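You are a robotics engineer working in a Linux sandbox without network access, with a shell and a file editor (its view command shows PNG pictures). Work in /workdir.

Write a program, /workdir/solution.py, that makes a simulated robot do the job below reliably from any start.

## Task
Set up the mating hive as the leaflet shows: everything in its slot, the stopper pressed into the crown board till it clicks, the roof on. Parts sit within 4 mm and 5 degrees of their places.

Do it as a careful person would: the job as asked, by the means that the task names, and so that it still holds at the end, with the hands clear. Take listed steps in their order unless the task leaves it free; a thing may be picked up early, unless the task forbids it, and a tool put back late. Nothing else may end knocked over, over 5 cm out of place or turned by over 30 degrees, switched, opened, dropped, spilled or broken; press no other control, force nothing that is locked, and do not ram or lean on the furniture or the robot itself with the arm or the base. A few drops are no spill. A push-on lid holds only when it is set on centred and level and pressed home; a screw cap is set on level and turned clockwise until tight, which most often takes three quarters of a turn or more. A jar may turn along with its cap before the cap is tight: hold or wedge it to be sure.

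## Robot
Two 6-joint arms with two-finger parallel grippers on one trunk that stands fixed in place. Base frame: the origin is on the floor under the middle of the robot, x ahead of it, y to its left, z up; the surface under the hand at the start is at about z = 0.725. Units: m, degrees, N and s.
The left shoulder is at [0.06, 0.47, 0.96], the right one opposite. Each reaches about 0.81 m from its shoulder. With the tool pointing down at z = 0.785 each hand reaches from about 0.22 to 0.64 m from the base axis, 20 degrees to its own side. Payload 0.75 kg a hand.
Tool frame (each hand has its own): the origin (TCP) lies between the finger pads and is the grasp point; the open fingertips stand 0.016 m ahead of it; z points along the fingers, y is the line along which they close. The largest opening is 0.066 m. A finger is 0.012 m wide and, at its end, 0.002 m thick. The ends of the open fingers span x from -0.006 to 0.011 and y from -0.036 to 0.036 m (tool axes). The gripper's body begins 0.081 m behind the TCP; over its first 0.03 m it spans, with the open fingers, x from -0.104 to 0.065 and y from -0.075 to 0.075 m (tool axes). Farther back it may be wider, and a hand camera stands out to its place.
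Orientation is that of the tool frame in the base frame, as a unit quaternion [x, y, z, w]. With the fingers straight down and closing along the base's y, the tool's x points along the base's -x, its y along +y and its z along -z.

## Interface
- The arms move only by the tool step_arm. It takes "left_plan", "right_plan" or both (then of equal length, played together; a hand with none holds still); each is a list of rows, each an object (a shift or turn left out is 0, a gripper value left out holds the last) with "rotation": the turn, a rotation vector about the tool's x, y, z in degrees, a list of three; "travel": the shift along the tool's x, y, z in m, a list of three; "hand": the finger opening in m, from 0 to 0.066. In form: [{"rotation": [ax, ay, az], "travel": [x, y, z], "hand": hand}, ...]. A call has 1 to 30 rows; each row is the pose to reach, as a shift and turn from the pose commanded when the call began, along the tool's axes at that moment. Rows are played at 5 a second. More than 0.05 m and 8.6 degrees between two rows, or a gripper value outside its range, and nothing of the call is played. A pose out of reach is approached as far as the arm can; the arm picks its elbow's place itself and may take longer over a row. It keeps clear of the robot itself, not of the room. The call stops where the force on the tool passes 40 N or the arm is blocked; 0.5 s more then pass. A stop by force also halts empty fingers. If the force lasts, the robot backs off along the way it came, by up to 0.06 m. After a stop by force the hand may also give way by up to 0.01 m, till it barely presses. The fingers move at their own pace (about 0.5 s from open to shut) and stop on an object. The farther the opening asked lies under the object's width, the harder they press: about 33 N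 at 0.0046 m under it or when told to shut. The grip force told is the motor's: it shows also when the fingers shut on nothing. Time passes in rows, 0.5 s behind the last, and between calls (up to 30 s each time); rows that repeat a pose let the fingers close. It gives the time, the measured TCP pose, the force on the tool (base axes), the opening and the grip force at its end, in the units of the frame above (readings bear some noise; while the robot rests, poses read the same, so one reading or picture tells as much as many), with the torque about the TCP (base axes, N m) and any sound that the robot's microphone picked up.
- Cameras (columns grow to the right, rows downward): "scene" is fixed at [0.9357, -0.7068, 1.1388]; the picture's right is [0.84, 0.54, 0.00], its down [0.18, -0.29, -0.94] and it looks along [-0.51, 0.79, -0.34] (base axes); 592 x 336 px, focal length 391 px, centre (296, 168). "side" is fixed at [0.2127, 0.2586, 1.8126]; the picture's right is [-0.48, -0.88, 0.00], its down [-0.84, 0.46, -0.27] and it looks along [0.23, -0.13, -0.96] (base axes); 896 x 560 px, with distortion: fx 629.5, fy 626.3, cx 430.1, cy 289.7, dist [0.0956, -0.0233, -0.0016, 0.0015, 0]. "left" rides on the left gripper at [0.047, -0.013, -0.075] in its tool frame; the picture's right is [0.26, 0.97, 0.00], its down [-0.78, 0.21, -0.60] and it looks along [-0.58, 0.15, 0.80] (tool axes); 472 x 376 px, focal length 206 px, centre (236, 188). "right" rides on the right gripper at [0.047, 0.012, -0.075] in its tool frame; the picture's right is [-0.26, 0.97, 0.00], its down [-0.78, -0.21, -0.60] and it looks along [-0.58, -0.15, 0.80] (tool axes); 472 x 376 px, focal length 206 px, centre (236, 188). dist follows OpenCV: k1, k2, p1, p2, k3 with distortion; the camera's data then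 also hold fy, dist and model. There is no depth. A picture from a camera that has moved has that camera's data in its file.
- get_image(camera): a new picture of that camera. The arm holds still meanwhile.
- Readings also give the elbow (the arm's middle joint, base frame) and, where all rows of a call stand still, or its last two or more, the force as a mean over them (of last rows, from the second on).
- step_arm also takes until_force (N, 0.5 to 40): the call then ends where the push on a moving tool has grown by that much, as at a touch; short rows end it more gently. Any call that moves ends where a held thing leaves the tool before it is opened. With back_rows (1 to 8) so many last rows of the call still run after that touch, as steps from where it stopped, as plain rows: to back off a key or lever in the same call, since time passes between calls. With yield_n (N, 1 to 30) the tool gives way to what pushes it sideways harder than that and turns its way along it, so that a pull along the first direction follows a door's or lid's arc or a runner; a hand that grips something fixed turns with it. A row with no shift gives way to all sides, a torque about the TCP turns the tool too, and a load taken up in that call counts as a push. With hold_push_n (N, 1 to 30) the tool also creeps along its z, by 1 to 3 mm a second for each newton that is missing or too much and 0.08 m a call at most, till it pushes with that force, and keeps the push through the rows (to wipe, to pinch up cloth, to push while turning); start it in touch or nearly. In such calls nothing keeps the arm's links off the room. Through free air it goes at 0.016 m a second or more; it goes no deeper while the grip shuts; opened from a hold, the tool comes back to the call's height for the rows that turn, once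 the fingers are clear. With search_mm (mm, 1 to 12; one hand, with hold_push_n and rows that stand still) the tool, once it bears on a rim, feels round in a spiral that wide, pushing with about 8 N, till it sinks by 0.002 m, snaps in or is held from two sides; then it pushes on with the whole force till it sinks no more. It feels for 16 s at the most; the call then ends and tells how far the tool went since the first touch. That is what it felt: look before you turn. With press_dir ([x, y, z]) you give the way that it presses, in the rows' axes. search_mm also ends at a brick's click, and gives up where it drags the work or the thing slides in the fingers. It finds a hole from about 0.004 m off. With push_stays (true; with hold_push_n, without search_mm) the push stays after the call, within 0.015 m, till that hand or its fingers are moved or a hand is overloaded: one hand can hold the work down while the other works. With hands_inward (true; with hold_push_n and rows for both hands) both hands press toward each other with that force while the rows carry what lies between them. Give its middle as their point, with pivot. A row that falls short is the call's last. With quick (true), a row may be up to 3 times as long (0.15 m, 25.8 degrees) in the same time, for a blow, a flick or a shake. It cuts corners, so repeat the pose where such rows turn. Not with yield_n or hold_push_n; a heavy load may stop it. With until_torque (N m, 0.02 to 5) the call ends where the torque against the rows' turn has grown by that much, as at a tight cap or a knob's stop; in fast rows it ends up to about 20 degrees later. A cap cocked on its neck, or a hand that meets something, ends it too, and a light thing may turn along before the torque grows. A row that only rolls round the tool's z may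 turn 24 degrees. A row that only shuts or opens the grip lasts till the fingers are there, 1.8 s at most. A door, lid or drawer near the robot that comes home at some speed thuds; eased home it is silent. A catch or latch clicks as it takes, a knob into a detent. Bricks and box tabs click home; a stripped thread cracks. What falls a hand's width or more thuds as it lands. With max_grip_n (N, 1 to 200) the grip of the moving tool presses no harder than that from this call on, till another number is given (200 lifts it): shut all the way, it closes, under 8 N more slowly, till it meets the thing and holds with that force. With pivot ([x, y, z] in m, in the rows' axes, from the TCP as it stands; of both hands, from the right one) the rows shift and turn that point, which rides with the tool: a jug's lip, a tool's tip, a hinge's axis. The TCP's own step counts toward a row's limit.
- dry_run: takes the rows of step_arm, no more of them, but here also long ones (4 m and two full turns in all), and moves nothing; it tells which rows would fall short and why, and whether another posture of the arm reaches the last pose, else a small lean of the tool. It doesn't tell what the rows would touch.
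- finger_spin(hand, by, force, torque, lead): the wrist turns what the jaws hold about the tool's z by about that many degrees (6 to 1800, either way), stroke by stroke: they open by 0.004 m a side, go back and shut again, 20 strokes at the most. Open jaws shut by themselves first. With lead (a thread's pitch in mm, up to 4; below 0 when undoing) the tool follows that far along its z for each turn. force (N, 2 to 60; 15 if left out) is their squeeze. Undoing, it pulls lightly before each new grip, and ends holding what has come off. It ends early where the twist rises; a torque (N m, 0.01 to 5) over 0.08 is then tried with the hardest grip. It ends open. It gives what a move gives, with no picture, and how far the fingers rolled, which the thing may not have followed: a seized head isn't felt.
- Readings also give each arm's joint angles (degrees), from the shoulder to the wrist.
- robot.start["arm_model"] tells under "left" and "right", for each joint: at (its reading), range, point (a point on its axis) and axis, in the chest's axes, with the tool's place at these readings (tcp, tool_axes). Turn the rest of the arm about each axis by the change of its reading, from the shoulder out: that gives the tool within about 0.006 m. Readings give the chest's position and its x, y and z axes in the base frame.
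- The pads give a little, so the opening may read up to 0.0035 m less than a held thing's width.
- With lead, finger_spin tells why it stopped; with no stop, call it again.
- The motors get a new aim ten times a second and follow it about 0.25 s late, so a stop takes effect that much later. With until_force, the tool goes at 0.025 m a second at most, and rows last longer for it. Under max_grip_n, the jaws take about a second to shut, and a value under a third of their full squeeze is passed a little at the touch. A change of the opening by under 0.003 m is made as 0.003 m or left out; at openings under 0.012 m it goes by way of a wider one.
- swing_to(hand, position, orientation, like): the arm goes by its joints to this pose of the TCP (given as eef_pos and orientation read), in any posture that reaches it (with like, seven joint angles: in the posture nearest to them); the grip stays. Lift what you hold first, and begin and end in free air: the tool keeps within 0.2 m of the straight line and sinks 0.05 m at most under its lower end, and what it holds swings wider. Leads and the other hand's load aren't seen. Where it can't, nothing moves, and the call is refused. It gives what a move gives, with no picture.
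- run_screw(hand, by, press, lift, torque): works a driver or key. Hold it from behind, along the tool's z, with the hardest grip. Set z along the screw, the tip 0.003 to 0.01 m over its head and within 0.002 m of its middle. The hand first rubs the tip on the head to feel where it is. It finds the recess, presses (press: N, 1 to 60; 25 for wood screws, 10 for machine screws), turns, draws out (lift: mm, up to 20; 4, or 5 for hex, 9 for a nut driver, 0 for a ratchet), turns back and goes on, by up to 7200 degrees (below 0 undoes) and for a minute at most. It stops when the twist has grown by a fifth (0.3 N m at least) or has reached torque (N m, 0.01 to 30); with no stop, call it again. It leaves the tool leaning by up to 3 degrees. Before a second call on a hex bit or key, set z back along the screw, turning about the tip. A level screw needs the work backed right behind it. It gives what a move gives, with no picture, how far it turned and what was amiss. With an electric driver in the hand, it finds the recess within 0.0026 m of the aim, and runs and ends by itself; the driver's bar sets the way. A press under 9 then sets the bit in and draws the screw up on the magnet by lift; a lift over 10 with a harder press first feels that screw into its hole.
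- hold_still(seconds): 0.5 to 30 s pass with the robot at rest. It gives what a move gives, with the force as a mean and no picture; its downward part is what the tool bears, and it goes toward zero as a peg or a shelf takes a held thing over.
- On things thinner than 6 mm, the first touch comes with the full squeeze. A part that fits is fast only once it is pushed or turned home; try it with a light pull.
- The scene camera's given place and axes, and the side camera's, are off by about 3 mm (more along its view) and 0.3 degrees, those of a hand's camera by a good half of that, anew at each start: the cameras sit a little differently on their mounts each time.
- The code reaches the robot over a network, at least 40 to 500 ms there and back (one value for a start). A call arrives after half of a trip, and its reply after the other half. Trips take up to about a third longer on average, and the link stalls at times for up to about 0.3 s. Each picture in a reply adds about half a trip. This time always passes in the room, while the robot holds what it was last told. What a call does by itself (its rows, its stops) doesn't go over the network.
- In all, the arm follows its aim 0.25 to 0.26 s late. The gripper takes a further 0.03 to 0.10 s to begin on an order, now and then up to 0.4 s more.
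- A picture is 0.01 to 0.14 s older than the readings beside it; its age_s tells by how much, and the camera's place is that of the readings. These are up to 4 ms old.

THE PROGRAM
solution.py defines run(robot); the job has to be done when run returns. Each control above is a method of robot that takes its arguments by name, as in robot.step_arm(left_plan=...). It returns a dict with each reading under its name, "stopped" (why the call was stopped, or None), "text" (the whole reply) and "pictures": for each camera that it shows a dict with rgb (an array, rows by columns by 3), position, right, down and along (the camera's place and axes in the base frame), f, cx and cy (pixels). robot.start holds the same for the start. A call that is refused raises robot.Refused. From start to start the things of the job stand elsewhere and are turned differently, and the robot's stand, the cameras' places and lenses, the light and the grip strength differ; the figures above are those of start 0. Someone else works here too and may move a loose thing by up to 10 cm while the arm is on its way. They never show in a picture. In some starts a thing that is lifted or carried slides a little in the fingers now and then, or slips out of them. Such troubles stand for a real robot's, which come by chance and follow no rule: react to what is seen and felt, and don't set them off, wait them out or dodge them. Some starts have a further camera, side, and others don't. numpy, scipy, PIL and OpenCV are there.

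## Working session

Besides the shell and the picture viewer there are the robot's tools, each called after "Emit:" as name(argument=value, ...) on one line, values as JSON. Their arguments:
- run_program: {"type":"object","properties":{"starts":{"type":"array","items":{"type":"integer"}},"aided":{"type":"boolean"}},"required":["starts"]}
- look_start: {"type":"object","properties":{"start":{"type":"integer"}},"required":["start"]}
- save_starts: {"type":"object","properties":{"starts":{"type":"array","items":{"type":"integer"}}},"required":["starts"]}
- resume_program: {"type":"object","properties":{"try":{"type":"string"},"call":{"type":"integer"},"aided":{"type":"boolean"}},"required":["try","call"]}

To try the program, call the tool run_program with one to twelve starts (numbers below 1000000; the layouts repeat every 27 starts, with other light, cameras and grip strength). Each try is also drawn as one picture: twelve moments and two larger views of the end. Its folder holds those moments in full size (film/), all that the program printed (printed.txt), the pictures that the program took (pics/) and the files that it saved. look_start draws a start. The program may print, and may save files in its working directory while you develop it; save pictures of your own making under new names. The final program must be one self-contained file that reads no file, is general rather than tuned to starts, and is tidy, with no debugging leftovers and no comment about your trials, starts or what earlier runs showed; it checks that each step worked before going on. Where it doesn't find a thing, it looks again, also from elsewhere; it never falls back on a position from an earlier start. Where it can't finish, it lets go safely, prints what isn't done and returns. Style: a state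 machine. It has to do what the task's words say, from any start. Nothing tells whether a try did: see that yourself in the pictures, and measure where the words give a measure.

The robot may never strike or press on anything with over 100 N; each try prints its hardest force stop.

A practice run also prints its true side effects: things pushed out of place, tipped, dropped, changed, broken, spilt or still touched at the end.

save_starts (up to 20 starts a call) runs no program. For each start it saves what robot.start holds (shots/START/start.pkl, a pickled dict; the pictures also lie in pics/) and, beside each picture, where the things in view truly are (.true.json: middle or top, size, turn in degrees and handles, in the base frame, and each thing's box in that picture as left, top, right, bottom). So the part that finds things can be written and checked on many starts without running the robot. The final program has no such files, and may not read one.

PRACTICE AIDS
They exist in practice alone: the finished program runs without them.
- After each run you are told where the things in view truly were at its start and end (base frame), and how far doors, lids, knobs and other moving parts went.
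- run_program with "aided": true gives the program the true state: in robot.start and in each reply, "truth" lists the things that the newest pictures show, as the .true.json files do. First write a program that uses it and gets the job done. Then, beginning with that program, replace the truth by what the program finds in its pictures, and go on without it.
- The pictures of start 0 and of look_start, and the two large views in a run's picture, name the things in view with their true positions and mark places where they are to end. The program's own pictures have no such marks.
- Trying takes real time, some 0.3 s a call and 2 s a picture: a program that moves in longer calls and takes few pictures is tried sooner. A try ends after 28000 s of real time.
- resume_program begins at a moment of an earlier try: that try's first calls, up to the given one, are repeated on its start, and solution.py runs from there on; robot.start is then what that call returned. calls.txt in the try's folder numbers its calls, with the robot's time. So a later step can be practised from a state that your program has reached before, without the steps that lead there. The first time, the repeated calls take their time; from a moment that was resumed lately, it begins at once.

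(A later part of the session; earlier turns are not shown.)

```bash
cd /workdir/dev; ls; wc -l src/*.py; cat src/h_job.py
```

```text
__pycache__
build.sh
c1.pkl
c1.py
c2.py
cal.py
cal2.py
calls.py
cases
common.py
dev.py
drop.py
dt.sh
e1.pkl
e1.py
e2.py
e3.py
edit.py
ex.py
f1.py
fd.py
fin.py
flipt.py
flipt.txt
hs.py
j1.pkl
j1.py
j2.pkl
j2.py
j3.py
j4.py
j5.pkl
j5.py
j6.py
jc.py
jj.py
k1.pkl
k1.py
k2.py
k3.py
k4.py
k5.py
kin.py
lg.sh
lint.py
m1.py
m2.py
m3.py
m4.py
main.py
main_v059.py
meas.py
meas2.py
ovs.sh
p1.py
p2.py
p3.py
p4.py
pp.py
pr.sh
q1.py
q2.py
q3.py
q4.py
q5.py
q6.py
q7.py
q8.py
r1.py
r2.py
rematch.py
room.py
rows.py
rum.py
s1.py
s2.py
s3.py
s4.pkl
s4.py
s5.py
s6.py
show.py
sp.py
src
src_bak_0850
src_bak_1200
src_bak_1300
st.sh
stub.sh
sv.py
t1.py
t2.py
t3.py
t4.py
t5.py
vis.py
w1.py
world.py
x1.py
x2.py
x3.py
x4.py
x5.py
zz.py
   259 src/a_geometry.py
   176 src/b_things.py
   323 src/c_vision.py
   195 src/d_search.py
   228 src/e_arm.py
   184 src/f_parts.py
   443 src/g_plan.py
   650 src/h_job.py
  2458 total


# ------------------------------------------------------------------ the job

# Tool poses for looking the table over with the left hand: x, y, z, turn and tilt.
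SURVEY = [(0.44, 0.2, 1.06, -20, 0), (0.32, 0.17, 1.06, -65, 0), (0.29, 0.27, 1.07, 15, 0),
          (0.36, 0.42, 1.06, -80, 0), (0.54, 0.42, 1.05, -100, 12)]
SECOND_SURVEY = [(0.36, 0.08, 1.0, -120, 0), (0.58, 0.2, 1.04, -45, -15), (0.5, 0.48, 1.0, 20, 0), (0.3, 0.5, 1.0, 60, 0)]
PATIENCE = 50


class Job:
    """The state machine. Each state is a method that returns the next state."""

    def __init__(self, robot):
        self.robot, self.belief, self.rng = robot, Belief(), np.random.default_rng(0)
        self.arms = [Arm(side, robot, self.belief, self.call) for side in ("left", "right")]
        self.hive, self.parts = make_hive(), make_parts()
        self.slide, excluder, feeder, *frames, self.crown, self.stopper, self.roof = self.parts
        self.rack = Thing("frame holder", RACK, HALF_TURN)
        for part, x in zip((*frames, excluder), (*RACK_SLOTS, RACK_END_SLOT)):
            part.parent, part.T = self.rack, shift(x, 0, 12)
        self.large = [self.hive, self.roof, Thing("leaflet", LEAFLET, rests=(rx(-28),)), self.rack, self.crown, feeder]
        self.holder = Thing("slide holder", HOLDER, (EYE, rz(90)))
        self.things = [*self.large, self.holder, self.slide, self.stopper, excluder, *frames]
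        for thing in self.things:
            self.belief.reset(thing, thing.doubt())
        self.planner = Planner(self.arms, self.hive, self.things, self.rng)
        self.part = self.arm = self.plan = self.drag = self.passing = self.goal = self.eyes = self.fit = None
        self.stations, self.jams, self.refusals = 0, 0, Counter()

    def run(self):
        state, steps = self.survey, Counter()
        while state:
            steps[self.part] += 1
            patient = steps[self.part] < PATIENCE
            try:
                state = state() if patient else self.finish()
            except (Trouble, self.robot.Refused, ValueError) as trouble:
                print("Trouble:", trouble)
                state = self.recover if patient else None

    def call(self, name, **arguments):
        reply = getattr(self.robot, name)(**arguments)
        if name != "get_image":
            for arm in self.arms:
                arm.sense(reply)
        for sound in re.findall("snap|click|pop", str(reply.get("heard"))) if self.part is self.stopper else ():
            self.stopper.placed = sound != "pop"
        return reply

    # -------------------------------------------------------------- seeing

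    def known(self):
        return [t for t in self.things if t.known]

    def family(self, thing):
        return [t for t in self.things if t.rides_on(thing)]

    def forget(self, things):
        for thing in things:
            for member in self.family(thing):
                member.known = False

    def photo(self, arm):
        return arm.picture(self.planner.other(arm))

    def match(self, pictures, things):
        """Refines the belief by the pictures. Returns those things that don't show where they should.
        It allows for the things having slid and, where both hands look, for the arms being misjudged."""
        before, results = self.belief.save(), []
        for size, degrees, penalty in ((0, 0, 0), (3, 0.3, 2.5), (1, 1.5, 5))[:1 + len(pictures)]:
            for thing in things:
                self.belief.loosen(thing, thing.doubt(size))
            for arm in self.arms:
                self.belief.loosen(arm, np.eye(6) * math.radians(degrees))
            fit = Fit(self.belief, pictures, things, self.known(), tries=2)
            results.append((fit.merit - penalty, fit, self.belief.save()))
            self.belief.restore(before)
        _, self.fit, after = max(results, key=lambda result: result[0])
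        lost = [t for t in things if self.fit.due[t] > 12 and self.fit.share[t] < t.least_share()]
        rest = [t for t in things if not any(t.rides_on(other) for other in lost)]
        if not lost:
            self.belief.restore(after)
            self.fit.keep()
            return []
        lost = [t for t in lost if self.fit.due[t] > 60 or any(p.shows(p.project(t.centre()), 15) for p in pictures)]
        return lost + (self.match(pictures, rest) if rest else [])

    def observe(self, arms, things):
        """Looks at the things with the arms' cameras; they have to be about where they are thought to be."""
        pictures = [self.photo(arm) for arm in arms]
        lost = self.match(pictures, things)
        if things == [self.slide] and self.turn_over(self.slide, pictures):
            raise Trouble("the entrance slide is another way up than it seemed")
        self.forget(lost)
        if lost:
            raise Trouble("not where it was: " + ", ".join(t.name for t in lost))

    def turn_over(self, thing, pictures):
        """Changes the belief to another way up of much the same outline, if that fits clearly better."""
        before, results = self.belief.save(), []
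        for k, turn in enumerate(thing.turns):
            thing.T = thing.T @ turn
            self.belief.loosen(thing, thing.doubt(2))
            fit = Fit(self.belief, pictures, [thing], self.known(), tries=2)
            if not k or fit.share[thing] > 0.4:
                results.append((fit.merit - 6.5 * (k > 0), k, self.belief.save()))
            self.belief.restore(before)
        _, k, after = max(results, key=lambda result: result[0])
        if k:
            self.belief.restore(after)
        return k > 0

    def glance(self, arm):
        """Takes a picture, and checks by it whatever stands on the table."""
        picture, things = self.photo(arm), [t for t in self.known() if t.parent in (None, self.rack)]
        if things:
            self.forget(self.match([picture], things))
        return picture

    def spot(self, thing, pictures, guessing=False):
        """Searches the pictures for a thing, together with what rides on it. Guessing, it keeps a likely place if it finds none."""
        family = self.family(thing)
        others = [t for t in self.known() if t not in family]
        hull = outermost(np.vstack([apply(inv(thing.world) @ t.world, t.shape.hull) for t in family]))
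        if thing.tumbles and len(pictures) > 1:
            hunt = Rummage(pictures, thing.shape, others, self.planner.ground, self.rng)
            guesses = hunt.best(thing.rests, count=3) + hunt.best(thing.rests, True, 2) + (hunt.fallen(thing.world) if thing.seen else [])
        else:
            hunt = Hunt(pictures, hull, set().union(*(t.shape.materials for t in family)), others, self.rng)
            guesses = hunt.best(thing.rests[:1])
        guesses += [thing.world] * thing.seen
        if len(pictures) == 1:
            guesses = [T for T in guesses if np.linalg.norm((T - pictures[0].camera.world)[:2, 3]) < 0.33]
        before, results = self.belief.save(), []
        for guess, T in product(guesses, thing.turns if thing.tumbles or thing not in self.parts else [EYE]):
            thing.parent, thing.T = None, guess @ T
            self.belief.reset(thing, thing.doubt(6 if len(pictures) == 1 else 4))
            fit = Fit(self.belief, best_views(pictures, apply(guess, hull)), family, others + family, tries=1, reach=12)
            due = sum(fit.due.values())
            least_due, least_share = 60 if len(pictures) == 1 else 25, max(0.55 - 0.05 * len(pictures), 0.33)
            share, fill = sum(fit.share[t] * fit.due[t] for t in family) / (due + 1), hunt.fill(thing.T)
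            if due > least_due and share > least_share and fill > (0.7 if len(pictures) == 1 else 0.55):
                results.append((fit.merit, fit, self.belief.save()))
            self.belief.restore(before)
        if results:
            _, self.fit, after = max(results, key=lambda result: result[0])
            self.belief.restore(after)
            self.fit.keep()
            thing.T = at_rest(thing, others) if thing.tumbles else thing.T
            for member in family:
                member.known = member.seen = True
                if member.parent is self.rack and self.fit.due[member] > 60 and self.fit.share[member] < SEEN:
                    member.parent, member.T, member.known = None, member.world, False
        elif guesses and guessing and not thing.known:
            likeliest = guesses[hunt.score(np.array(guesses)).argmax()]
            if hunt.fill(likeliest) > 0.45:
                thing.parent, thing.T, thing.seen = None, likeliest, True
        return bool(results)

    def look_round(self, views):
        """Looks from each view with each empty hand, and finds what is not known yet."""
        pictures = []
        for arm in self.arms:
            if arm.load:
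                continue
            arm.open()
            for x, y, z, turned, tilt in views:
                if self.go(arm, pose((x, y * arm.mirror, z)) @ rz(turned * arm.mirror) @ ry(tilt) @ DOWN, must=False):
                    pictures.append(self.glance(arm))
                    for thing in self.large:
                        if not thing.known:
                            self.spot(thing, pictures[-1:])
            self.park(arm)
        for thing in sorted(self.things, key=lambda t: t.tumbles):
            if is_sought(thing) or thing is self.hive and not self.stations:
                self.spot(thing, pictures, guessing=thing is not self.holder)

    def look_for(self, thing):
        """Looks from several sides at the place where a thing was last."""
        focus, pictures = thing.centre(), []
        below = cast(self.known(), focus + Z, unit(CORNERS * (0.035, 0.035, 0.4) - Z))[0].min()
        focus[2] = np.clip(focus[2] + 1.02 - below, TABLE + 0.04, max(focus[2], TABLE + 0.04))
        for _ in range(5):
            arm, tool = self.planner.fresh_view(focus, pictures)
            if arm is None:
                break
            arm.open()
            self.make_way(arm, [tool])
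            if self.go(arm, tool, must=False):
                pictures.append(self.glance(arm))
                for lost in (*sorted(self.things, key=lambda t: t.tumbles), self.holder) if len(pictures) > 1 else ():
                    if is_sought(lost) and (self.is_near(lost, thing) or not lost.seen):
                        self.spot(lost, pictures)
                if thing.known:
                    return
                thing.tumbles |= len(pictures) > 1 and thing in self.parts and self.planner.ground is not FIELD
        thing.known = thing.placed = thing.placed or thing not in (self.hive, *self.parts)

    def look_closer(self):
        for thing in self.things:
            if is_sought(thing) and thing.seen:
                self.look_for(thing)

    # -------------------------------------------------------------- moving

    def go(self, arm, T, must=True):
        """Takes the tool to a pose through free air."""
        other, goal = self.planner.other(arm), joints_for(arm.shoulder, T)
        chain = self.planner.route(arm, goal) if leeway(arm.shoulder, T) > -2 else None
        if chain is None and leeway(arm.shoulder, T) > -2 and np.abs(other.q - other.home).max() > 8 and not other.load:
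            self.park(other)
            chain = self.planner.route(arm, goal)
        if chain is None and must:
            raise Trouble(f"no free way for the {arm.name} arm")
        if chain is not None:
            self.planner.blocked.append(T[:3, 3])
            arm.travel(chain)
            self.planner.blocked.pop()
        return chain is not None

    def slip_to(self, arm, T):
        """Takes the tool to a nearby pose along a straight line, if that is free."""
        poses = arm.T @ step_poses(np.linspace(0, 1, 10)[:, None] * step_between(arm.T, T))
        gaps = arm.hand().gaps(poses, self.planner.room(arm) + self.planner.other(arm).boxes(), 0.008)
        free = arm.miss(T) < 0.12 and angle_between(arm.T, T) < 20 and gaps.min() >= max(gaps[-1] - MM, 2 * MM)
        if free:
            arm.glide(T, pace=0.016)
        return free

    def park(self, arm):
        chain = self.planner.route(arm, arm.home) if np.abs(arm.q - arm.home).max() > 8 else None
        if chain:
            arm.travel(chain)

    def make_way(self, arm, tools):
        """Parks the other arm if it stands near any of the poses that this tool will take."""
        other = self.planner.other(arm)
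        busy = [arm.boxes(q) for q in joints_for(arm.shoulder, np.array(tools))]
        if other.boxes().gaps(EYE, sum(busy[1:], busy[0]), 0.07)[0] < 0.06:
            self.park(other)

    def rise(self, arm):
        """Lifts the tool till it is well clear of everything: straight up, or as nearly so as the arm reaches."""
        inward, ways = unit((arm.shoulder - arm.T[:3, 3]) * (1, 1, 0)), []
        for slope in (0, 0.15, 0.3, 0.6):
            poses = np.array([pose((Z + slope * inward) * h * MM) @ arm.T for h in range(0, 150, 10)])
            ways.append(poses[np.cumprod(leeway(arm.shoulder, poses) > min(2, leeway(arm.shoulder, arm.T) - 1)) > 0])
        poses = max(ways, key=lambda way: min(len(way), 9))
        gaps = arm.hand().gaps(poses, self.planner.room(arm), 0.033)
        k = (gaps == 0.033).argmax() if gaps.max() == 0.033 else (gaps + np.arange(len(gaps)) * 0.002).argmax()
        if k > 2:
            arm.glide(poses[2], pace=0.006)
        if k:
            arm.glide(poses[k])

    def lower(self, arm, T, points, within=1.2 * MM):
        """Moves the tool to a pose by short steps. False if something holds it up."""
        start, step = arm.T, step_between(arm.T, T)
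        count = int(np.linalg.norm(step[:3]) / 0.022) + 1
        for k in range(count):
            goal, bias = start @ step_pose(step * (k + 1) / count), arm.bias.copy()
            for _ in range(3):
                arm.glide(goal, pace=0.008)
                short = (arm.T - goal)[:3, 3] @ unit((start - T)[:3, 3])
                if arm.miss(goal, points) < (within if k == count - 1 else max(within, 2 * MM)) and short < 2 * MM:
< truncated lines 382-448 >
...load = None
        arm.grip(min(arm.width + (RELEASE if parent else 3 * RELEASE), WIDE))
        self.belief.reset(thing, thing.doubt(1.5))
        arm.glide(arm.T @ shift(z=-BACK_OFF), pace=0.008)
        self.rise(arm)

    def put_down(self, arm):
        """Stands the held part on a free spot of the table or, failing that, lays it there as it hangs."""
        part = arm.load
        spot = self.planner.aside(arm, part, part.rests[0])
        if spot is None:
            spot = self.planner.aside(arm, part, pose(R=part.world[:3, :3]))
        if spot is None:
            raise Trouble(f"no place to lay the {part.name}")
        tool = spot @ inv(part.T)
        self.go(arm, shift(z=40) @ tool)
        arm.settle(shift(z=8) @ tool, 2 * MM)
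        arm.glide(shift(z=-2) @ tool, pace=0.004, learn=0)
        self.let_go(arm, None)

    # -------------------------------------------------------------- the states

    def survey(self):
        for views in (SURVEY, SECOND_SURVEY):
            if not all(t.known for t in (self.things if self.planner.ground is FIELD else (self.hive, *self.parts))):
                vague = [] if self.slide.known else [self.slide]
                self.look_round(views)
                self.forget(vague)
                self.look_closer()
        missing = [t.name for t in (self.hive, *self.parts) if not t.known]
        if missing:
            raise Trouble("not found: " + ", ".join(missing))
        self.planner.searching = False
        if self.planner.ground is FIELD:
            corners = np.vstack([apply(t.world, t.shape.hull)[:, :2] for t in self.known()])
            self.planner.ground = np.array([corners.min(0), corners.max(0)])
        return self.choose

    def choose(self):
        """Plans for the next part, and has the hive moved first where that helps. Once full of frames, it can't be."""
        left = [p for p in self.parts if not p.placed]
        if not left:
            return self.finish
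        self.part = left[0]
        if self.part.parent is None and self.part is not self.stopper and self.is_seated(self.part):
            return self.confirm
        self.plan = self.planner.plan(self.part)
        later = [self.planner.plan(p) for p in (self.crown, self.stopper, self.roof) if self.part.shape is FRAME]
        awkward = any(plan.cost > 11 for plan in (self.plan, *later)) or is_cramped(self.hive.world)[0]
        if not self.stations or awkward and self.stations < 12:
            self.stations += 1
            self.drag = self.planner.station(left)
            if not self.drag and self.part is self.slide and self.plan.cost > 2 * HOPELESS:
                self.drag = self.planner.station([self.part])
            if self.drag:
                return self.station
        if isinstance(self.part.parent, Arm):
            return self.decide
        if np.isinf(self.plan.cost):
            self.forget([self.part])
            self.refusals[self.part] += 1
            if self.part is self.slide and self.refusals[self.part] == 4:
                print("The entrance slide has to wait till there is room")
                self.parts.insert(self.parts.index(self.crown) - 1, self.parts.pop(0))
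            raise Trouble(f"no way to take the {self.part.name}")
        return self.push if self.plan.push else self.pick

    def station(self):
        """Slides the hive by a wall to where the arms reach its slots."""
        (_, arm, grip, way), hive = self.drag, self.hive
        print("Sliding the hive within reach")
        self.make_way(arm, way[::4] @ grip.T)
        self.take(arm, hive, grip)
        for stretch in np.array_split(way, math.ceil(len(way) / 12)):
            arm.follow(joints_for(arm.shoulder, stretch @ grip.T))
            self.belief.loosen(hive, hive.doubt(2))
            self.observe([arm], [hive])
        self.let_go(arm, None)
        self.inspect(arm, [hive])
        return self.choose

    def inspect(self, arm, things):
        """Looks at things from a good viewpoint."""
        arm.open()
        view = self.planner.viewpoint(arm, [(t.shape, t.world) for t in things], things[0].centre(),
                                      self.planner.room() + self.planner.other(arm).boxes())
        if view is not None:
            self.go(arm, view, must=False)
        self.observe([arm], things)

    def push(self):
        """Pushes the part along the table with the shut fingers; then it has to be found again."""
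        arm, part, push = self.plan.arm, self.part, self.plan.push
        print("Pushing the", part.name, "to where it is easier to take")
        self.planner.shunned[push.heading] += 1
        self.planner.shunned[part] = max(self.planner.shunned[part], 0) + 1
        self.close_in(arm, part, Grip(inv(part.world) @ push.ready, 0, 0, 0, False))
        first, last = (T @ inv(push.ready) @ arm.T for T in (push.first, push.last))
        part.T, part.known, part.tumbles = last @ inv(first) @ part.T, False, True
        for T in (first, last):
            arm.glide(T, pace=0.005, learn=0, push=push.weight)
        arm.glide(shift(z=15) @ arm.T @ shift(z=-BACK_OFF), learn=0)
        return self.recover

    def pick(self):
        print("Taking the", self.part.name)
        self.planner.tried.append(self.part.world @ self.plan.grip.T)
        self.planner.shunned[self.part] -= 2
        self.jams = 0
        self.take(self.plan.arm, self.part, self.plan.grip)
        self.rise(self.plan.arm)
        return self.decide

    def decide(self):
        """Chooses, by how the part lies in the fingers, between seating it, passing it on and laying it down."""
        part = self.part
        arm = self.arm = part.parent
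        self.belief.loosen(part, part.doubt())
        self.observe([arm], [part])
        self.goal = self.planner.goal_for(arm, part, arm.width)
        if self.jams > 1 and part.stands:
            return self.set_aside
        if self.goal is not None:
            return self.seat
        arm.load_grip = Grip(inv(part.T), arm.width, min(arm.width + 0.012, WIDE), np.inf, True)
        part.grips.append(arm.load_grip)
        place = self.planner.place_costs(part, self.hive.world[None], self.planner.room(part, self.hive))[0].min(1)
        mine, theirs = place if arm is self.arms[0] else place[::-1]
        there_and_back = np.where([g.final or part.stands for g in part.grips], np.inf, mine.min())
        for costs in (theirs, there_and_back):
            self.passing = self.planner.handover(arm, part, arm.load_grip, costs)
            if np.isfinite(self.passing[0]):
                return self.hand_over
        if not part.stands:
            raise Trouble(f"the place of the {part.name} is out of reach")
        return self.set_aside

    def hand_over(self):
        print("Passing it to the other hand")
        giver, (_, grip, meeting) = self.arm, self.passing
        self.make_way(giver, [meeting @ inv(self.part.T)])
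        self.go(giver, meeting @ inv(self.part.T))
        self.take(self.planner.other(giver), self.part, grip)
        return self.decide

    def set_aside(self):
        print("Laying it where it is easier to take")
        self.put_down(self.arm)
        self.planner.laid[self.part] += 1
        if self.jams > 1:
            self.forget([self.part])
            return self.recover
        self.inspect(self.arm, [self.part])
        return self.choose

    def watch(self, tools):
        """Sets the free hand where its camera sees the part go in. Returns the arms that look."""
        arm, part, other = self.arm, self.part, self.planner.other(self.arm)
        room = self.planner.room(part)
        for T in tools:
            room += arm.boxes(joints_for(arm.shoulder, T))
        gate = self.hive.world @ part.stops[1] @ self.goal
        room += part.shape.solid.moved(gate) + part.shape.solid.moved(self.hive.world @ part.stops[0] @ self.goal)
        other.open()
        for more in (TRUNK, arm.boxes(), arm.boxes()):
            view = self.planner.viewpoint(other, [(part.shape, gate), (HIVE, self.hive.world)], apply(gate, part.shape.middle), room + more)
            if view is not None and (other.miss(view) < MM or self.go(other, view, must=False)):
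                return [arm, other]
        self.park(other)
        return [arm]

    def site(self, part):
        """The hive's pose, shifted for the stopper by as much as the crown board is off its middle."""
        return self.hive.world @ pose(self.crown.T[:3, 3] * (1, 1, 0) * (part is self.stopper))

    def seat(self):
        """Lines the part up by sight at each stop, and lowers it to its goal."""
        arm, part, hive = self.arm, self.part, self.hive
        points = apply(part.T, part.shape.hull)

        def tool(stop):
            return self.site(part) @ stop @ self.goal @ inv(part.T)

        if (arm.T - hive.world)[1, 3] * arm.mirror < -0.05:
            self.go(arm, tool(part.stops[0]), must=False)
        self.eyes = self.watch([tool(stop) for stop in (part.stops[0], part.stops[1], EYE)])
        self.go(arm, tool(part.stops[0]))
        k, hitches, looks = 0, 0, 0
        while True:
            self.belief.loosen(hive, hive.doubt(0.2))
            if part is self.stopper and k:
                self.observe(self.eyes, [hive, self.crown])
            else:
                self.belief.loosen(part, part.doubt(0.15 * len(self.eyes)))
                self.observe(self.eyes, [part, hive] + [self.crown] * (part is self.stopper))
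            at, goal = inv(self.site(part)) @ part.world, part.stops[k] @ self.goal
            looks += 1
            if k > 1 and part.off(at, goal)[:, 2].max() > (part.proud if k == len(part.stops) - 1 else 2.4) * MM:
                hitches += 1
                if hitches > 5:
                    self.jams += 1
                    raise Trouble(f"the {part.name} does not go in")
                k, looks = 0 if part is self.stopper else k - 1, 0
                self.belief.loosen(part, part.doubt(0.5))
                arm.glide(tool(part.stops[k]), learn=0)
                arm.settle(tool(part.stops[k]), 0.7 * MM, points)
                continue
            if k == len(part.stops) - 1:
                return self.leave
            off = np.abs(apply(at, part.shape.hull) - apply(goal, part.shape.hull))[:, :2].max()
            arm.settle(tool(part.stops[k]), (2.5 if k == 0 else 0.8) * MM, points)
            if off < (6 if k == 0 else 1.8) * MM or looks > 3:
                k, looks = k + 1, 0
                self.lower(arm, tool(part.stops[k]), points)

    def leave(self):
        """Lets the part go and sees that it stays in its place. The stopper is pushed home first."""
        arm, part = self.arm, self.part
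        if part is self.stopper:
            self.push_home(arm.T)
            arm.grip(0.04)
        self.let_go(arm, self.hive)
        arm.open()
        self.observe(self.eyes, [part, self.hive] + [self.crown] * (part is self.stopper))
        if not part.placed and not self.is_seated(part):
            raise Trouble(f"the {part.name} is not in its place")
        if part is self.stopper and not part.placed:
            return self.press
        self.tick_off(part)
        return self.choose

    def confirm(self):
        """Looks closely at a part that has slipped from the fingers into its place."""
        part = self.part
        print("The", part.name, "seems to have dropped into its place")
        part.parent, part.T = self.hive, inv(self.hive.world) @ part.world
        self.belief.reset(part, part.doubt(2))
        for arm in self.arms:
            self.inspect(arm, [part, self.hive])
            self.park(arm)
        if self.is_seated(part):
            self.tick_off(part)
        return self.choose

    def is_seated(self, part):
        at = inv(self.site(part)) @ part.world
        off = part.off(at, part.stops[-1] @ part.nearest_goal(at))
        centred = np.all(np.abs(off.mean(0)[:2]) < (4 * MM, 4 * MM if part is self.slide else 9 * MM))
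        return centred and off[:, 2].max() < 4.5 * MM and np.abs(off).max() < 12 * MM

    def tick_off(self, part):
        """Takes a seated part as being just at its goal; but the stopper needs the crown board's own pose."""
        part.T, part.placed = part.T if part is self.crown else part.nearest_goal(part.T), True

    def push_home(self, T):
        """Bears down on the stopper, harder and harder, till it clicks. Some push stays, so as not to draw it out again."""
        for push in (8, 14, 19, 23, 26):
            if not self.stopper.placed:
                self.arm.bear_down(T, push)
        self.arm.bear_down(self.arm.T, 9)

    def press(self):
        """Pushes on the stopper's top with both fingertips."""
        arm = self.arm
        home = pose(apply(self.site(self.stopper) @ self.goal, Z * STOPPER.high[2]), arm.T[:3, :3]) @ inv(TIP)
        arm.grip(0.013)
        arm.settle(shift(z=12) @ home, 1.5 * MM)
        arm.glide(shift(z=4) @ home, pace=0.004, learn=0)
        self.push_home(home)
        arm.glide(shift(z=BACK_OFF) @ home, learn=0)
        if not self.stopper.placed:
            raise Trouble("the stopper did not click")
        return self.choose

    def recover(self):
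        """Gets the hands clear and finds again what is not where it was."""
        for arm in self.arms:
            if arm.has_lost_load():
                thing, arm.load, arm.mass = arm.load, None, 0
                thing.parent, thing.T, thing.known = None, thing.world, False
            elif arm.load and not arm.load.known:
                self.belief.loosen(arm.load, arm.load.doubt(4))
                for member in self.family(arm.load):
                    member.known = True
        if self.hive.parent:
            self.let_go(self.hive.parent, None)
        for arm in self.arms:
            self.rise(arm)
        self.planner.searching = not all(t.known for t in self.things if t.seen)
        self.look_closer()
        return self.survey

    def finish(self):
        """Tells what is left, lays down what is held and gets the hands clear."""
        left = [part.name for part in self.parts if not part.placed]
        print("Not done: " + ", ".join(left) if left else "The hive is set up")
        for arm in self.arms:
            if arm.load is self.hive:
                self.let_go(arm, None)
            elif arm.load and not arm.has_lost_load():
                self.put_down(arm)
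            self.rise(arm)
            self.park(arm)


def best_views(pictures, corners):
    """The three pictures that show most of the corners, from nearest."""
    return sorted(pictures, key=lambda p: -p.shows(p.project(corners)).mean() / np.linalg.norm(p.camera.world[:3, 3] - corners.mean(0)))[:3]


def is_sought(thing):
    """Whether a thing has to be searched for by itself, and not with what it rides on."""
    return not thing.known and (thing.parent is None or isinstance(thing.parent, Thing) and thing.parent.known)


def run(robot):
    Job(robot).run()
```

```bash
cd /workdir/dev; sed -n 228,325p src/h_job.py; cat src/f_parts.py
```

```text
        if free:
            arm.glide(T, pace=0.016)
        return free

    def park(self, arm):
        chain = self.planner.route(arm, arm.home) if np.abs(arm.q - arm.home).max() > 8 else None
        if chain:
            arm.travel(chain)

    def make_way(self, arm, tools):
        """Parks the other arm if it stands near any of the poses that this tool will take."""
        other = self.planner.other(arm)
        busy = [arm.boxes(q) for q in joints_for(arm.shoulder, np.array(tools))]
        if other.boxes().gaps(EYE, sum(busy[1:], busy[0]), 0.07)[0] < 0.06:
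            self.park(other)

    def rise(self, arm):
        """Lifts the tool till it is well clear of everything: straight up, or as nearly so as the arm reaches."""
        inward, ways = unit((arm.shoulder - arm.T[:3, 3]) * (1, 1, 0)), []
        for slope in (0, 0.15, 0.3, 0.6):
            poses = np.array([pose((Z + slope * inward) * h * MM) @ arm.T for h in range(0, 150, 10)])
            ways.append(poses[np.cumprod(leeway(arm.shoulder, poses) > min(2, leeway(arm.shoulder, arm.T) - 1)) > 0])
        poses = max(ways, key=lambda way: min(len(way), 9))
        gaps = arm.hand().gaps(poses, self.planner.room(arm), 0.033)
        k = (gaps == 0.033).argmax() if gaps.max() == 0.033 else (gaps + np.arange(len(gaps)) * 0.002).argmax()
        if k > 2:
            arm.glide(poses[2], pace=0.006)
        if k:
            arm.glide(poses[k])

    def lower(self, arm, T, points, within=1.2 * MM):
        """Moves the tool to a pose by short steps. False if something holds it up."""
        start, step = arm.T, step_between(arm.T, T)
        count = int(np.linalg.norm(step[:3]) / 0.022) + 1
        for k in range(count):
            goal, bias = start @ step_pose(step * (k + 1) / count), arm.bias.copy()
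            for _ in range(3):
                arm.glide(goal, pace=0.008)
                short = (arm.T - goal)[:3, 3] @ unit((start - T)[:3, 3])
                if arm.miss(goal, points) < (within if k == count - 1 else max(within, 2 * MM)) and short < 2 * MM:
                    break
            if short > 2.4 * MM:
                arm.bias = bias
                return False
        return True

    # -------------------------------------------------------------- taking and letting go

    def close_in(self, arm, thing, grip):
        """Brings the fingers, by sight, to their place at a thing."""
        def tool(back=0):
            return thing.world @ grip.T @ shift(z=-back)

        giver = thing.parent if isinstance(thing.parent, Arm) else None
        eyes, near = [arm, giver] if giver else [arm], [t for t in (thing, thing.parent) if t in self.things]
        if not giver:
            self.make_way(arm, [tool(), tool(120), shift(z=RISE) @ tool()])
        arm.open()
        for back in (120, 85):
            if gripper(WIDE).gaps(tool(back), self.planner.room(), 0.03)[0] > 0.02 and self.go(arm, tool(back), must=False):
                self.observe(eyes, near if giver else [t for t in self.known() if t in near or self.is_near(t, thing)])
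                break
        arm.grip(grip.opening)
        if not self.slip_to(arm, tool(BACK_OFF)) and not self.go(arm, tool(BACK_OFF), must=False):
            self.go(arm, tool(2 * BACK_OFF))
        for _ in range(3):
            self.observe(eyes, near)
            off = arm.miss(tool(BACK_OFF))
            arm.settle(tool(BACK_OFF), 1.5 * MM)
            if off < 4 * MM:
                break
        if not self.lower(arm, tool(), FINGERTIPS):
            arm.glide(tool(BACK_OFF))
            self.belief.loosen(arm, np.eye(6) * math.radians(0.4))
            raise Trouble(f"the fingers met something on their way to the {thing.name}")

    def take(self, arm, thing, grip):
        """Grips a thing; the other hand lets it go if it held it."""
        giver = thing.parent if isinstance(thing.parent, Arm) else None
        self.close_in(arm, thing, grip)
        arm.grip(0)
        if not max(0.3 * grip.width, grip.width - 0.012) < arm.width < grip.width + 0.006:
            arm.grip(grip.opening)
            arm.glide(arm.T @ shift(z=-BACK_OFF))
            self.forget([thing])
            raise Trouble(f"the {thing.name} is not between the fingers")
        if giver:
            giver.load = None
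            giver.grip(WIDE)
            giver.glide(giver.T @ shift(z=-2 * BACK_OFF))
        thing.parent, thing.T, thing.tumbles = arm, inv(grip.T), thing is not self.hive
        arm.hold(thing, grip)
        self.belief.reset(thing, thing.at_pads(spread(1.5, 0.4, 1.5, 0.8, 2.5, 0.6) if grip.final else spread(2, 1, 2, 5, 5, 5)))

    @staticmethod
    def is_near(one, two):
        return np.linalg.norm(one.centre() - two.centre()) < 0.22



# ------------------------------------------------------------------ grips and places

Grip = namedtuple("Grip", "T width opening cost final")
RELEASE = 5 * MM
PAD = shift(3, 0, 6)
BACK_OFF = 40
HALF_TURN = (EYE, rz(180))
SEEN = 0.24
QUARTERS, FAN = (0, 90, 180, 270), range(-45, 46, 15)
X, Y, Z = np.eye(3)


def pinches(point, across, width, slack, tilts=range(-60, 61, 10), cost=0.0, final=True, toward=(0, 0, -1)):
    """Grips that pinch a point (mm) across a direction, each tilted about that direction."""
    return [Grip(pose(np.array(point) * MM, np.c_[np.cross(y, toward), y, toward]) @ ry(tilt) @ inv(PAD),
                 width * MM, (width + slack) * MM, cost + (tilt / 45) ** 2, final)
            for y in (unit(across), -unit(across)) for tilt in tilts]


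def grip_gaps(grips, at, room, leaving=False, far=0.008):
    """The least gap to the room of the gripper on its way into, or out of, each grip of a thing at a pose."""
    poses = np.array([g.T for g in grips])
    openings = np.array([g.width + RELEASE - 2 * MM if leaving else g.opening for g in grips])
    way = np.array([shift(z=-back) for back in (0, BACK_OFF / 2, BACK_OFF)])
    gaps = np.zeros(len(grips))
    for opening in set(openings):
        same = openings == opening
        gaps[same] = gripper(opening).gaps(at @ poses[same, None] @ way, room, far).reshape(-1, len(way)).min(1)
    return gaps


class Thing(Node):
    """A thing on the table. turns: poses of it with much the same outline. rests: the ways it lies, the usual one first.
    tumbles: it may have fallen, and lie anyhow. known: its pose holds now. seen: its pose tells where to look.
    placed: it stays where it is, whether it shows or not."""

    def __init__(self, name, shape, turns=(EYE,), rests=(EYE,), grips=(), mass=0.0, tumbles=False):
        super().__init__(name)
        self.shape, self.turns, self.rests, self.mass, self.tumbles = shape, turns, rests, mass, tumbles
        self.known = self.seen = self.placed = False
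        self.grips = [g for g, gap in zip(grips, grip_gaps(grips, EYE, shape.solid)) if gap > 0.2 * MM] if grips else []

    def boxes(self):
        return self.shape.solid.moved(self.world)

    def centre(self):
        return apply(self.world, self.shape.middle)

    def doubt(self, size=1.0):
        """How the thing may have moved: in the fingers, in its slot, or about on the table."""
        if isinstance(self.parent, Arm):
            return self.at_pads(spread(1.5, 0.1, 1.5, 0.1, 2.5, 0.1)) * size
        about = adjoint(pose(self.shape.middle, self.T[:3, :3].T))
        if self.parent is not None:
            return about @ spread(1, 1, 0.6, 0.5, 0.5, 0.6) * size
        return about @ (spread(2, 2, 0, 0, 0, 1.5) if self.lies_flat() else spread(1.5, 1.5, 1, 1.2, 1.2, 1.5)) * size

    def least_share(self):
        """The share of its edges that has to show. Cork hardly stands out against the crown board."""
        if self.placed or self.parent and self.shape is STOPPER:
            return 0
        return SEEN / 2 if isinstance(self.parent, Arm) else SEEN

    def at_pads(self, doubt):
        return adjoint(inv(self.T) @ PAD) @ doubt

    def lies_flat(self):
        level = any(self.T[2, :3] @ rest[2, :3] > 0.9999 for rest in self.rests)
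        return level and self.shape is not SLIDE and abs(apply(self.T, self.shape.hull)[:, 2].min() - TABLE) < 0.3 * MM


class Part(Thing):
    """A thing that goes into the hive. goals: its right poses there. stops: where it is lined up
    on its way in, as shifts from the goal along the hive's axes. stands: it may be laid on the table.
    proud: how many mm too high it may look at its last stop, well short of where it could catch."""

    def __init__(self, name, shape, place, alike, stops, stands=True, proud=4.5, **more):
        super().__init__(name, shape, **more)
        self.stands, self.proud = stands, proud
        self.goals = [shift(*place) @ T for T in alike]
        self.stops = [shift(*stop) for stop in stops]
        showing = apply(self.goals[0], shape.hull)[:, 2] > 0.095
        self.marks = shape.hull[showing] if showing.any() else shape.hull

    def nearest_goal(self, T):
        return min(self.goals, key=lambda goal: angle_between(goal, T))

    def off(self, T, goal):
        """How far the corners that show in the hive are from their places."""
        if self.shape is STOPPER:
            return apply(T, self.shape.middle[None]) - apply(goal, self.shape.middle[None])
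        return apply(T, self.marks) - apply(goal, self.marks)


def above(*heights):
    return [(0, 0, h) for h in heights]


def turns_about(shape, *turns):
    return [pose(shape.middle) @ T @ pose(-shape.middle) for T in turns]


def make_slide():
    middle = shift(0, 1.7, 28)
    turns = [middle @ ry(a) @ rz(b) @ inv(middle) for a in QUARTERS for b in (0, 180)]
    grips = pinches((0, -11, 48), X, 16, 11, range(-30, 31, 10), toward=unit((0, 1, -1)))
    for height, skew, roll in product((18, 28, 38, 48), (0, -11, 11, -22, 22), (0, -12, 12)):
        R = (ry(skew) @ rz(roll))[:3, :3]
        cost = ((height - 33) / 15) ** 2 + (skew / 12) ** 2 + (roll / 9) ** 2
        width = (50 + 0.2 * abs(skew)) / R[0, 0]
        grips += pinches((0, 2.5, height), R @ X, width, 66 - width, range(-84, 85, 12), cost, False, toward=R @ -Y)
    for (y, z, length, lean), x in product(((1.7, 28, 56, 0), (-2.1, 30.6, 60, 26)), (0, -5, 5, -14, 14)):
        R = rx(lean)[:3, :3]
        grips += pinches((x, y, z), R @ Z, length, 66 - length, range(-56, 57, 8), 3 + lean / 10 + abs(x) / 10, False, toward=R @ -Y)
    return Part("entrance slide", SLIDE, (PORCH, -70.4, 12), [EYE],
                [(0, -25, 60), (0, -4, 37), *above(35, 28.5, 0)],
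                turns=turns, rests=(rx(64), rx(-90)), grips=grips, mass=0.015, tumbles=True)


def rim_pinches(thickness, slack, side):
    """Grips on the faces of a plate: at its top to seat it, and all round to pass it on."""
    grips = [g for y in (-20, 0, 20) for g in pinches((0, y, 85), X, thickness, slack, cost=abs(y) / 30)]
    for sign, (y, z, rise) in product((-1, 1), ((side, 82, -1), (side, 60, -1), (side, 40, 0), (side - 10, 12, 1), (10, 12, 9))):
        grips += pinches((0, sign * y, z), X, thickness, slack, FAN, 1 + (z < 50), False, toward=unit((0, -sign, rise)))
    return grips


def make_excluder():
    return Part("queen excluder", EXCLUDER, (46, 0, 12), HALF_TURN, above(125, 109, 102.5, 96.5, 0), stands=False,
                grips=rim_pinches(4, 18, 47), mass=0.03, rests=(ry(90),), turns=turns_about(EXCLUDER, EYE, rx(90)))


def make_feeder():
    grips = pinches((0, 0, 85), Y, 8, 24) + pinches((0, 0, 90), Y, 8, 24, cost=0.5)
    grips += [g for x in (-4, 4) for g in pinches((x, 0, 95), Y, 8, 24, (-44, -38, -32, 32, 38, 44), 2, False)]
    for y, z in ((-1, 0), (1, 0), (0, -1)):
        grips += pinches((0, 30 * y, 48 + 30 * z), X, 49, 17, FAN, 2, False, toward=(0, -y, -z))
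    return Part("fondant feeder", FEEDER, (79.5, 0, 12), HALF_TURN, above(125, 109, 102.5, 96.5, 91, 84.5, 0), grips=grips,
                mass=0.15, rests=(EYE, ry(90), rx(90)), turns=turns_about(FEEDER, *map(rx, QUARTERS)))


def make_frames():
    grips = rim_pinches(18, 14, 44) + pinches((0, 0, 86), X, 18, 7, FAN, 4)
    for face, end, (x, y) in product((-1, 1), (-1, 1), ((4, 57.5), (6.5, 57))):
        grips += pinches((x * face, y * end, 83.5), Z, 9, 16, range(-48, 49, 12), x / 2, False, toward=-face * X)
    return [Part(f"comb frame {k + 1}", FRAME, (x, 0, 23), HALF_TURN, above(112, 19, 12.5, 6.5, 0), stands=False, grips=grips,
                 mass=0.04, rests=(EYE, ry(90)), turns=turns_about(FRAME, *map(rx, QUARTERS)))
            for k, x in enumerate(np.take(FRAME_SLOTS, (2, 3, 1, 0)))]


def make_crown():
    grips = [g for x in (-1, 1) for g in pinches((51 * x, 0, 18), Y, 17, 20) + pinches((67.5 * x, 0, 18), X, 55, 11, cost=1)]
    for x, y in ((-1, 0), (1, 0), (0, -1), (0, 1)):
        grips += pinches((105 * x, 45 * y + 35 * x, 3), Z, 6, 18, FAN, 3, False, toward=(-x, -y, 0))
    return Part("crown board", CROWN, (0, 0, 112), HALF_TURN, above(35, 9, 0), proud=3, grips=grips, mass=0.09)


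def make_stopper():
    around, grips = [rz(a) for a in range(0, 360, 30)], []
    for T in around[:6]:
        grips += [g._replace(T=g.T @ shift(z=-4.5)) for g in pinches((0, 0, 19), T[:3, 0], 26, 20, FAN)]
        grips += pinches((0, 0, 5), T[:3, 0], 24, 22, range(-90, 91, 30), 2, False, toward=Z)
    return Part("stopper", STOPPER, (0, 0, 112), around, above(35, 10, 2), proud=2.4, grips=grips, mass=0.005,
                rests=(EYE, rx(85.3), rx(180)), turns=turns_about(STOPPER, EYE, rx(180), *(T @ rx(88) for T in around)))


def make_roof():
    grips = pinches((0, 0, 58), Y, 20, 20, range(-32, 33, 16))
    for x in (-1, 1):
        grips += pinches((13 * x, 0, 58), Y, 20, 20, (-5, 5), 2.6, toward=unit((-x, 0, -1)))
    return Part("hive roof", ROOF, (0, 0, 104), HALF_TURN, above(51, 19, 0), grips=grips, mass=0.2)


def make_parts():
    """The parts in the leaflet's order."""
    return [make_slide(), make_excluder(), make_feeder(), *make_frames(), make_crown(), make_stopper(), make_roof()]


def make_hive():
    places = [((x, y, 80), Y) for x in (0, -80, 80) for y in (-59, 59)] + [((x, 0, 80), X) for x in (-112, 112)]
    walls = [g for p, across in places for g in pinches(p, across, 14, 20, FAN, abs(p[0]) / 80, False)]
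    return Thing("mating hive", HIVE, HALF_TURN, grips=walls, mass=0.25)
```

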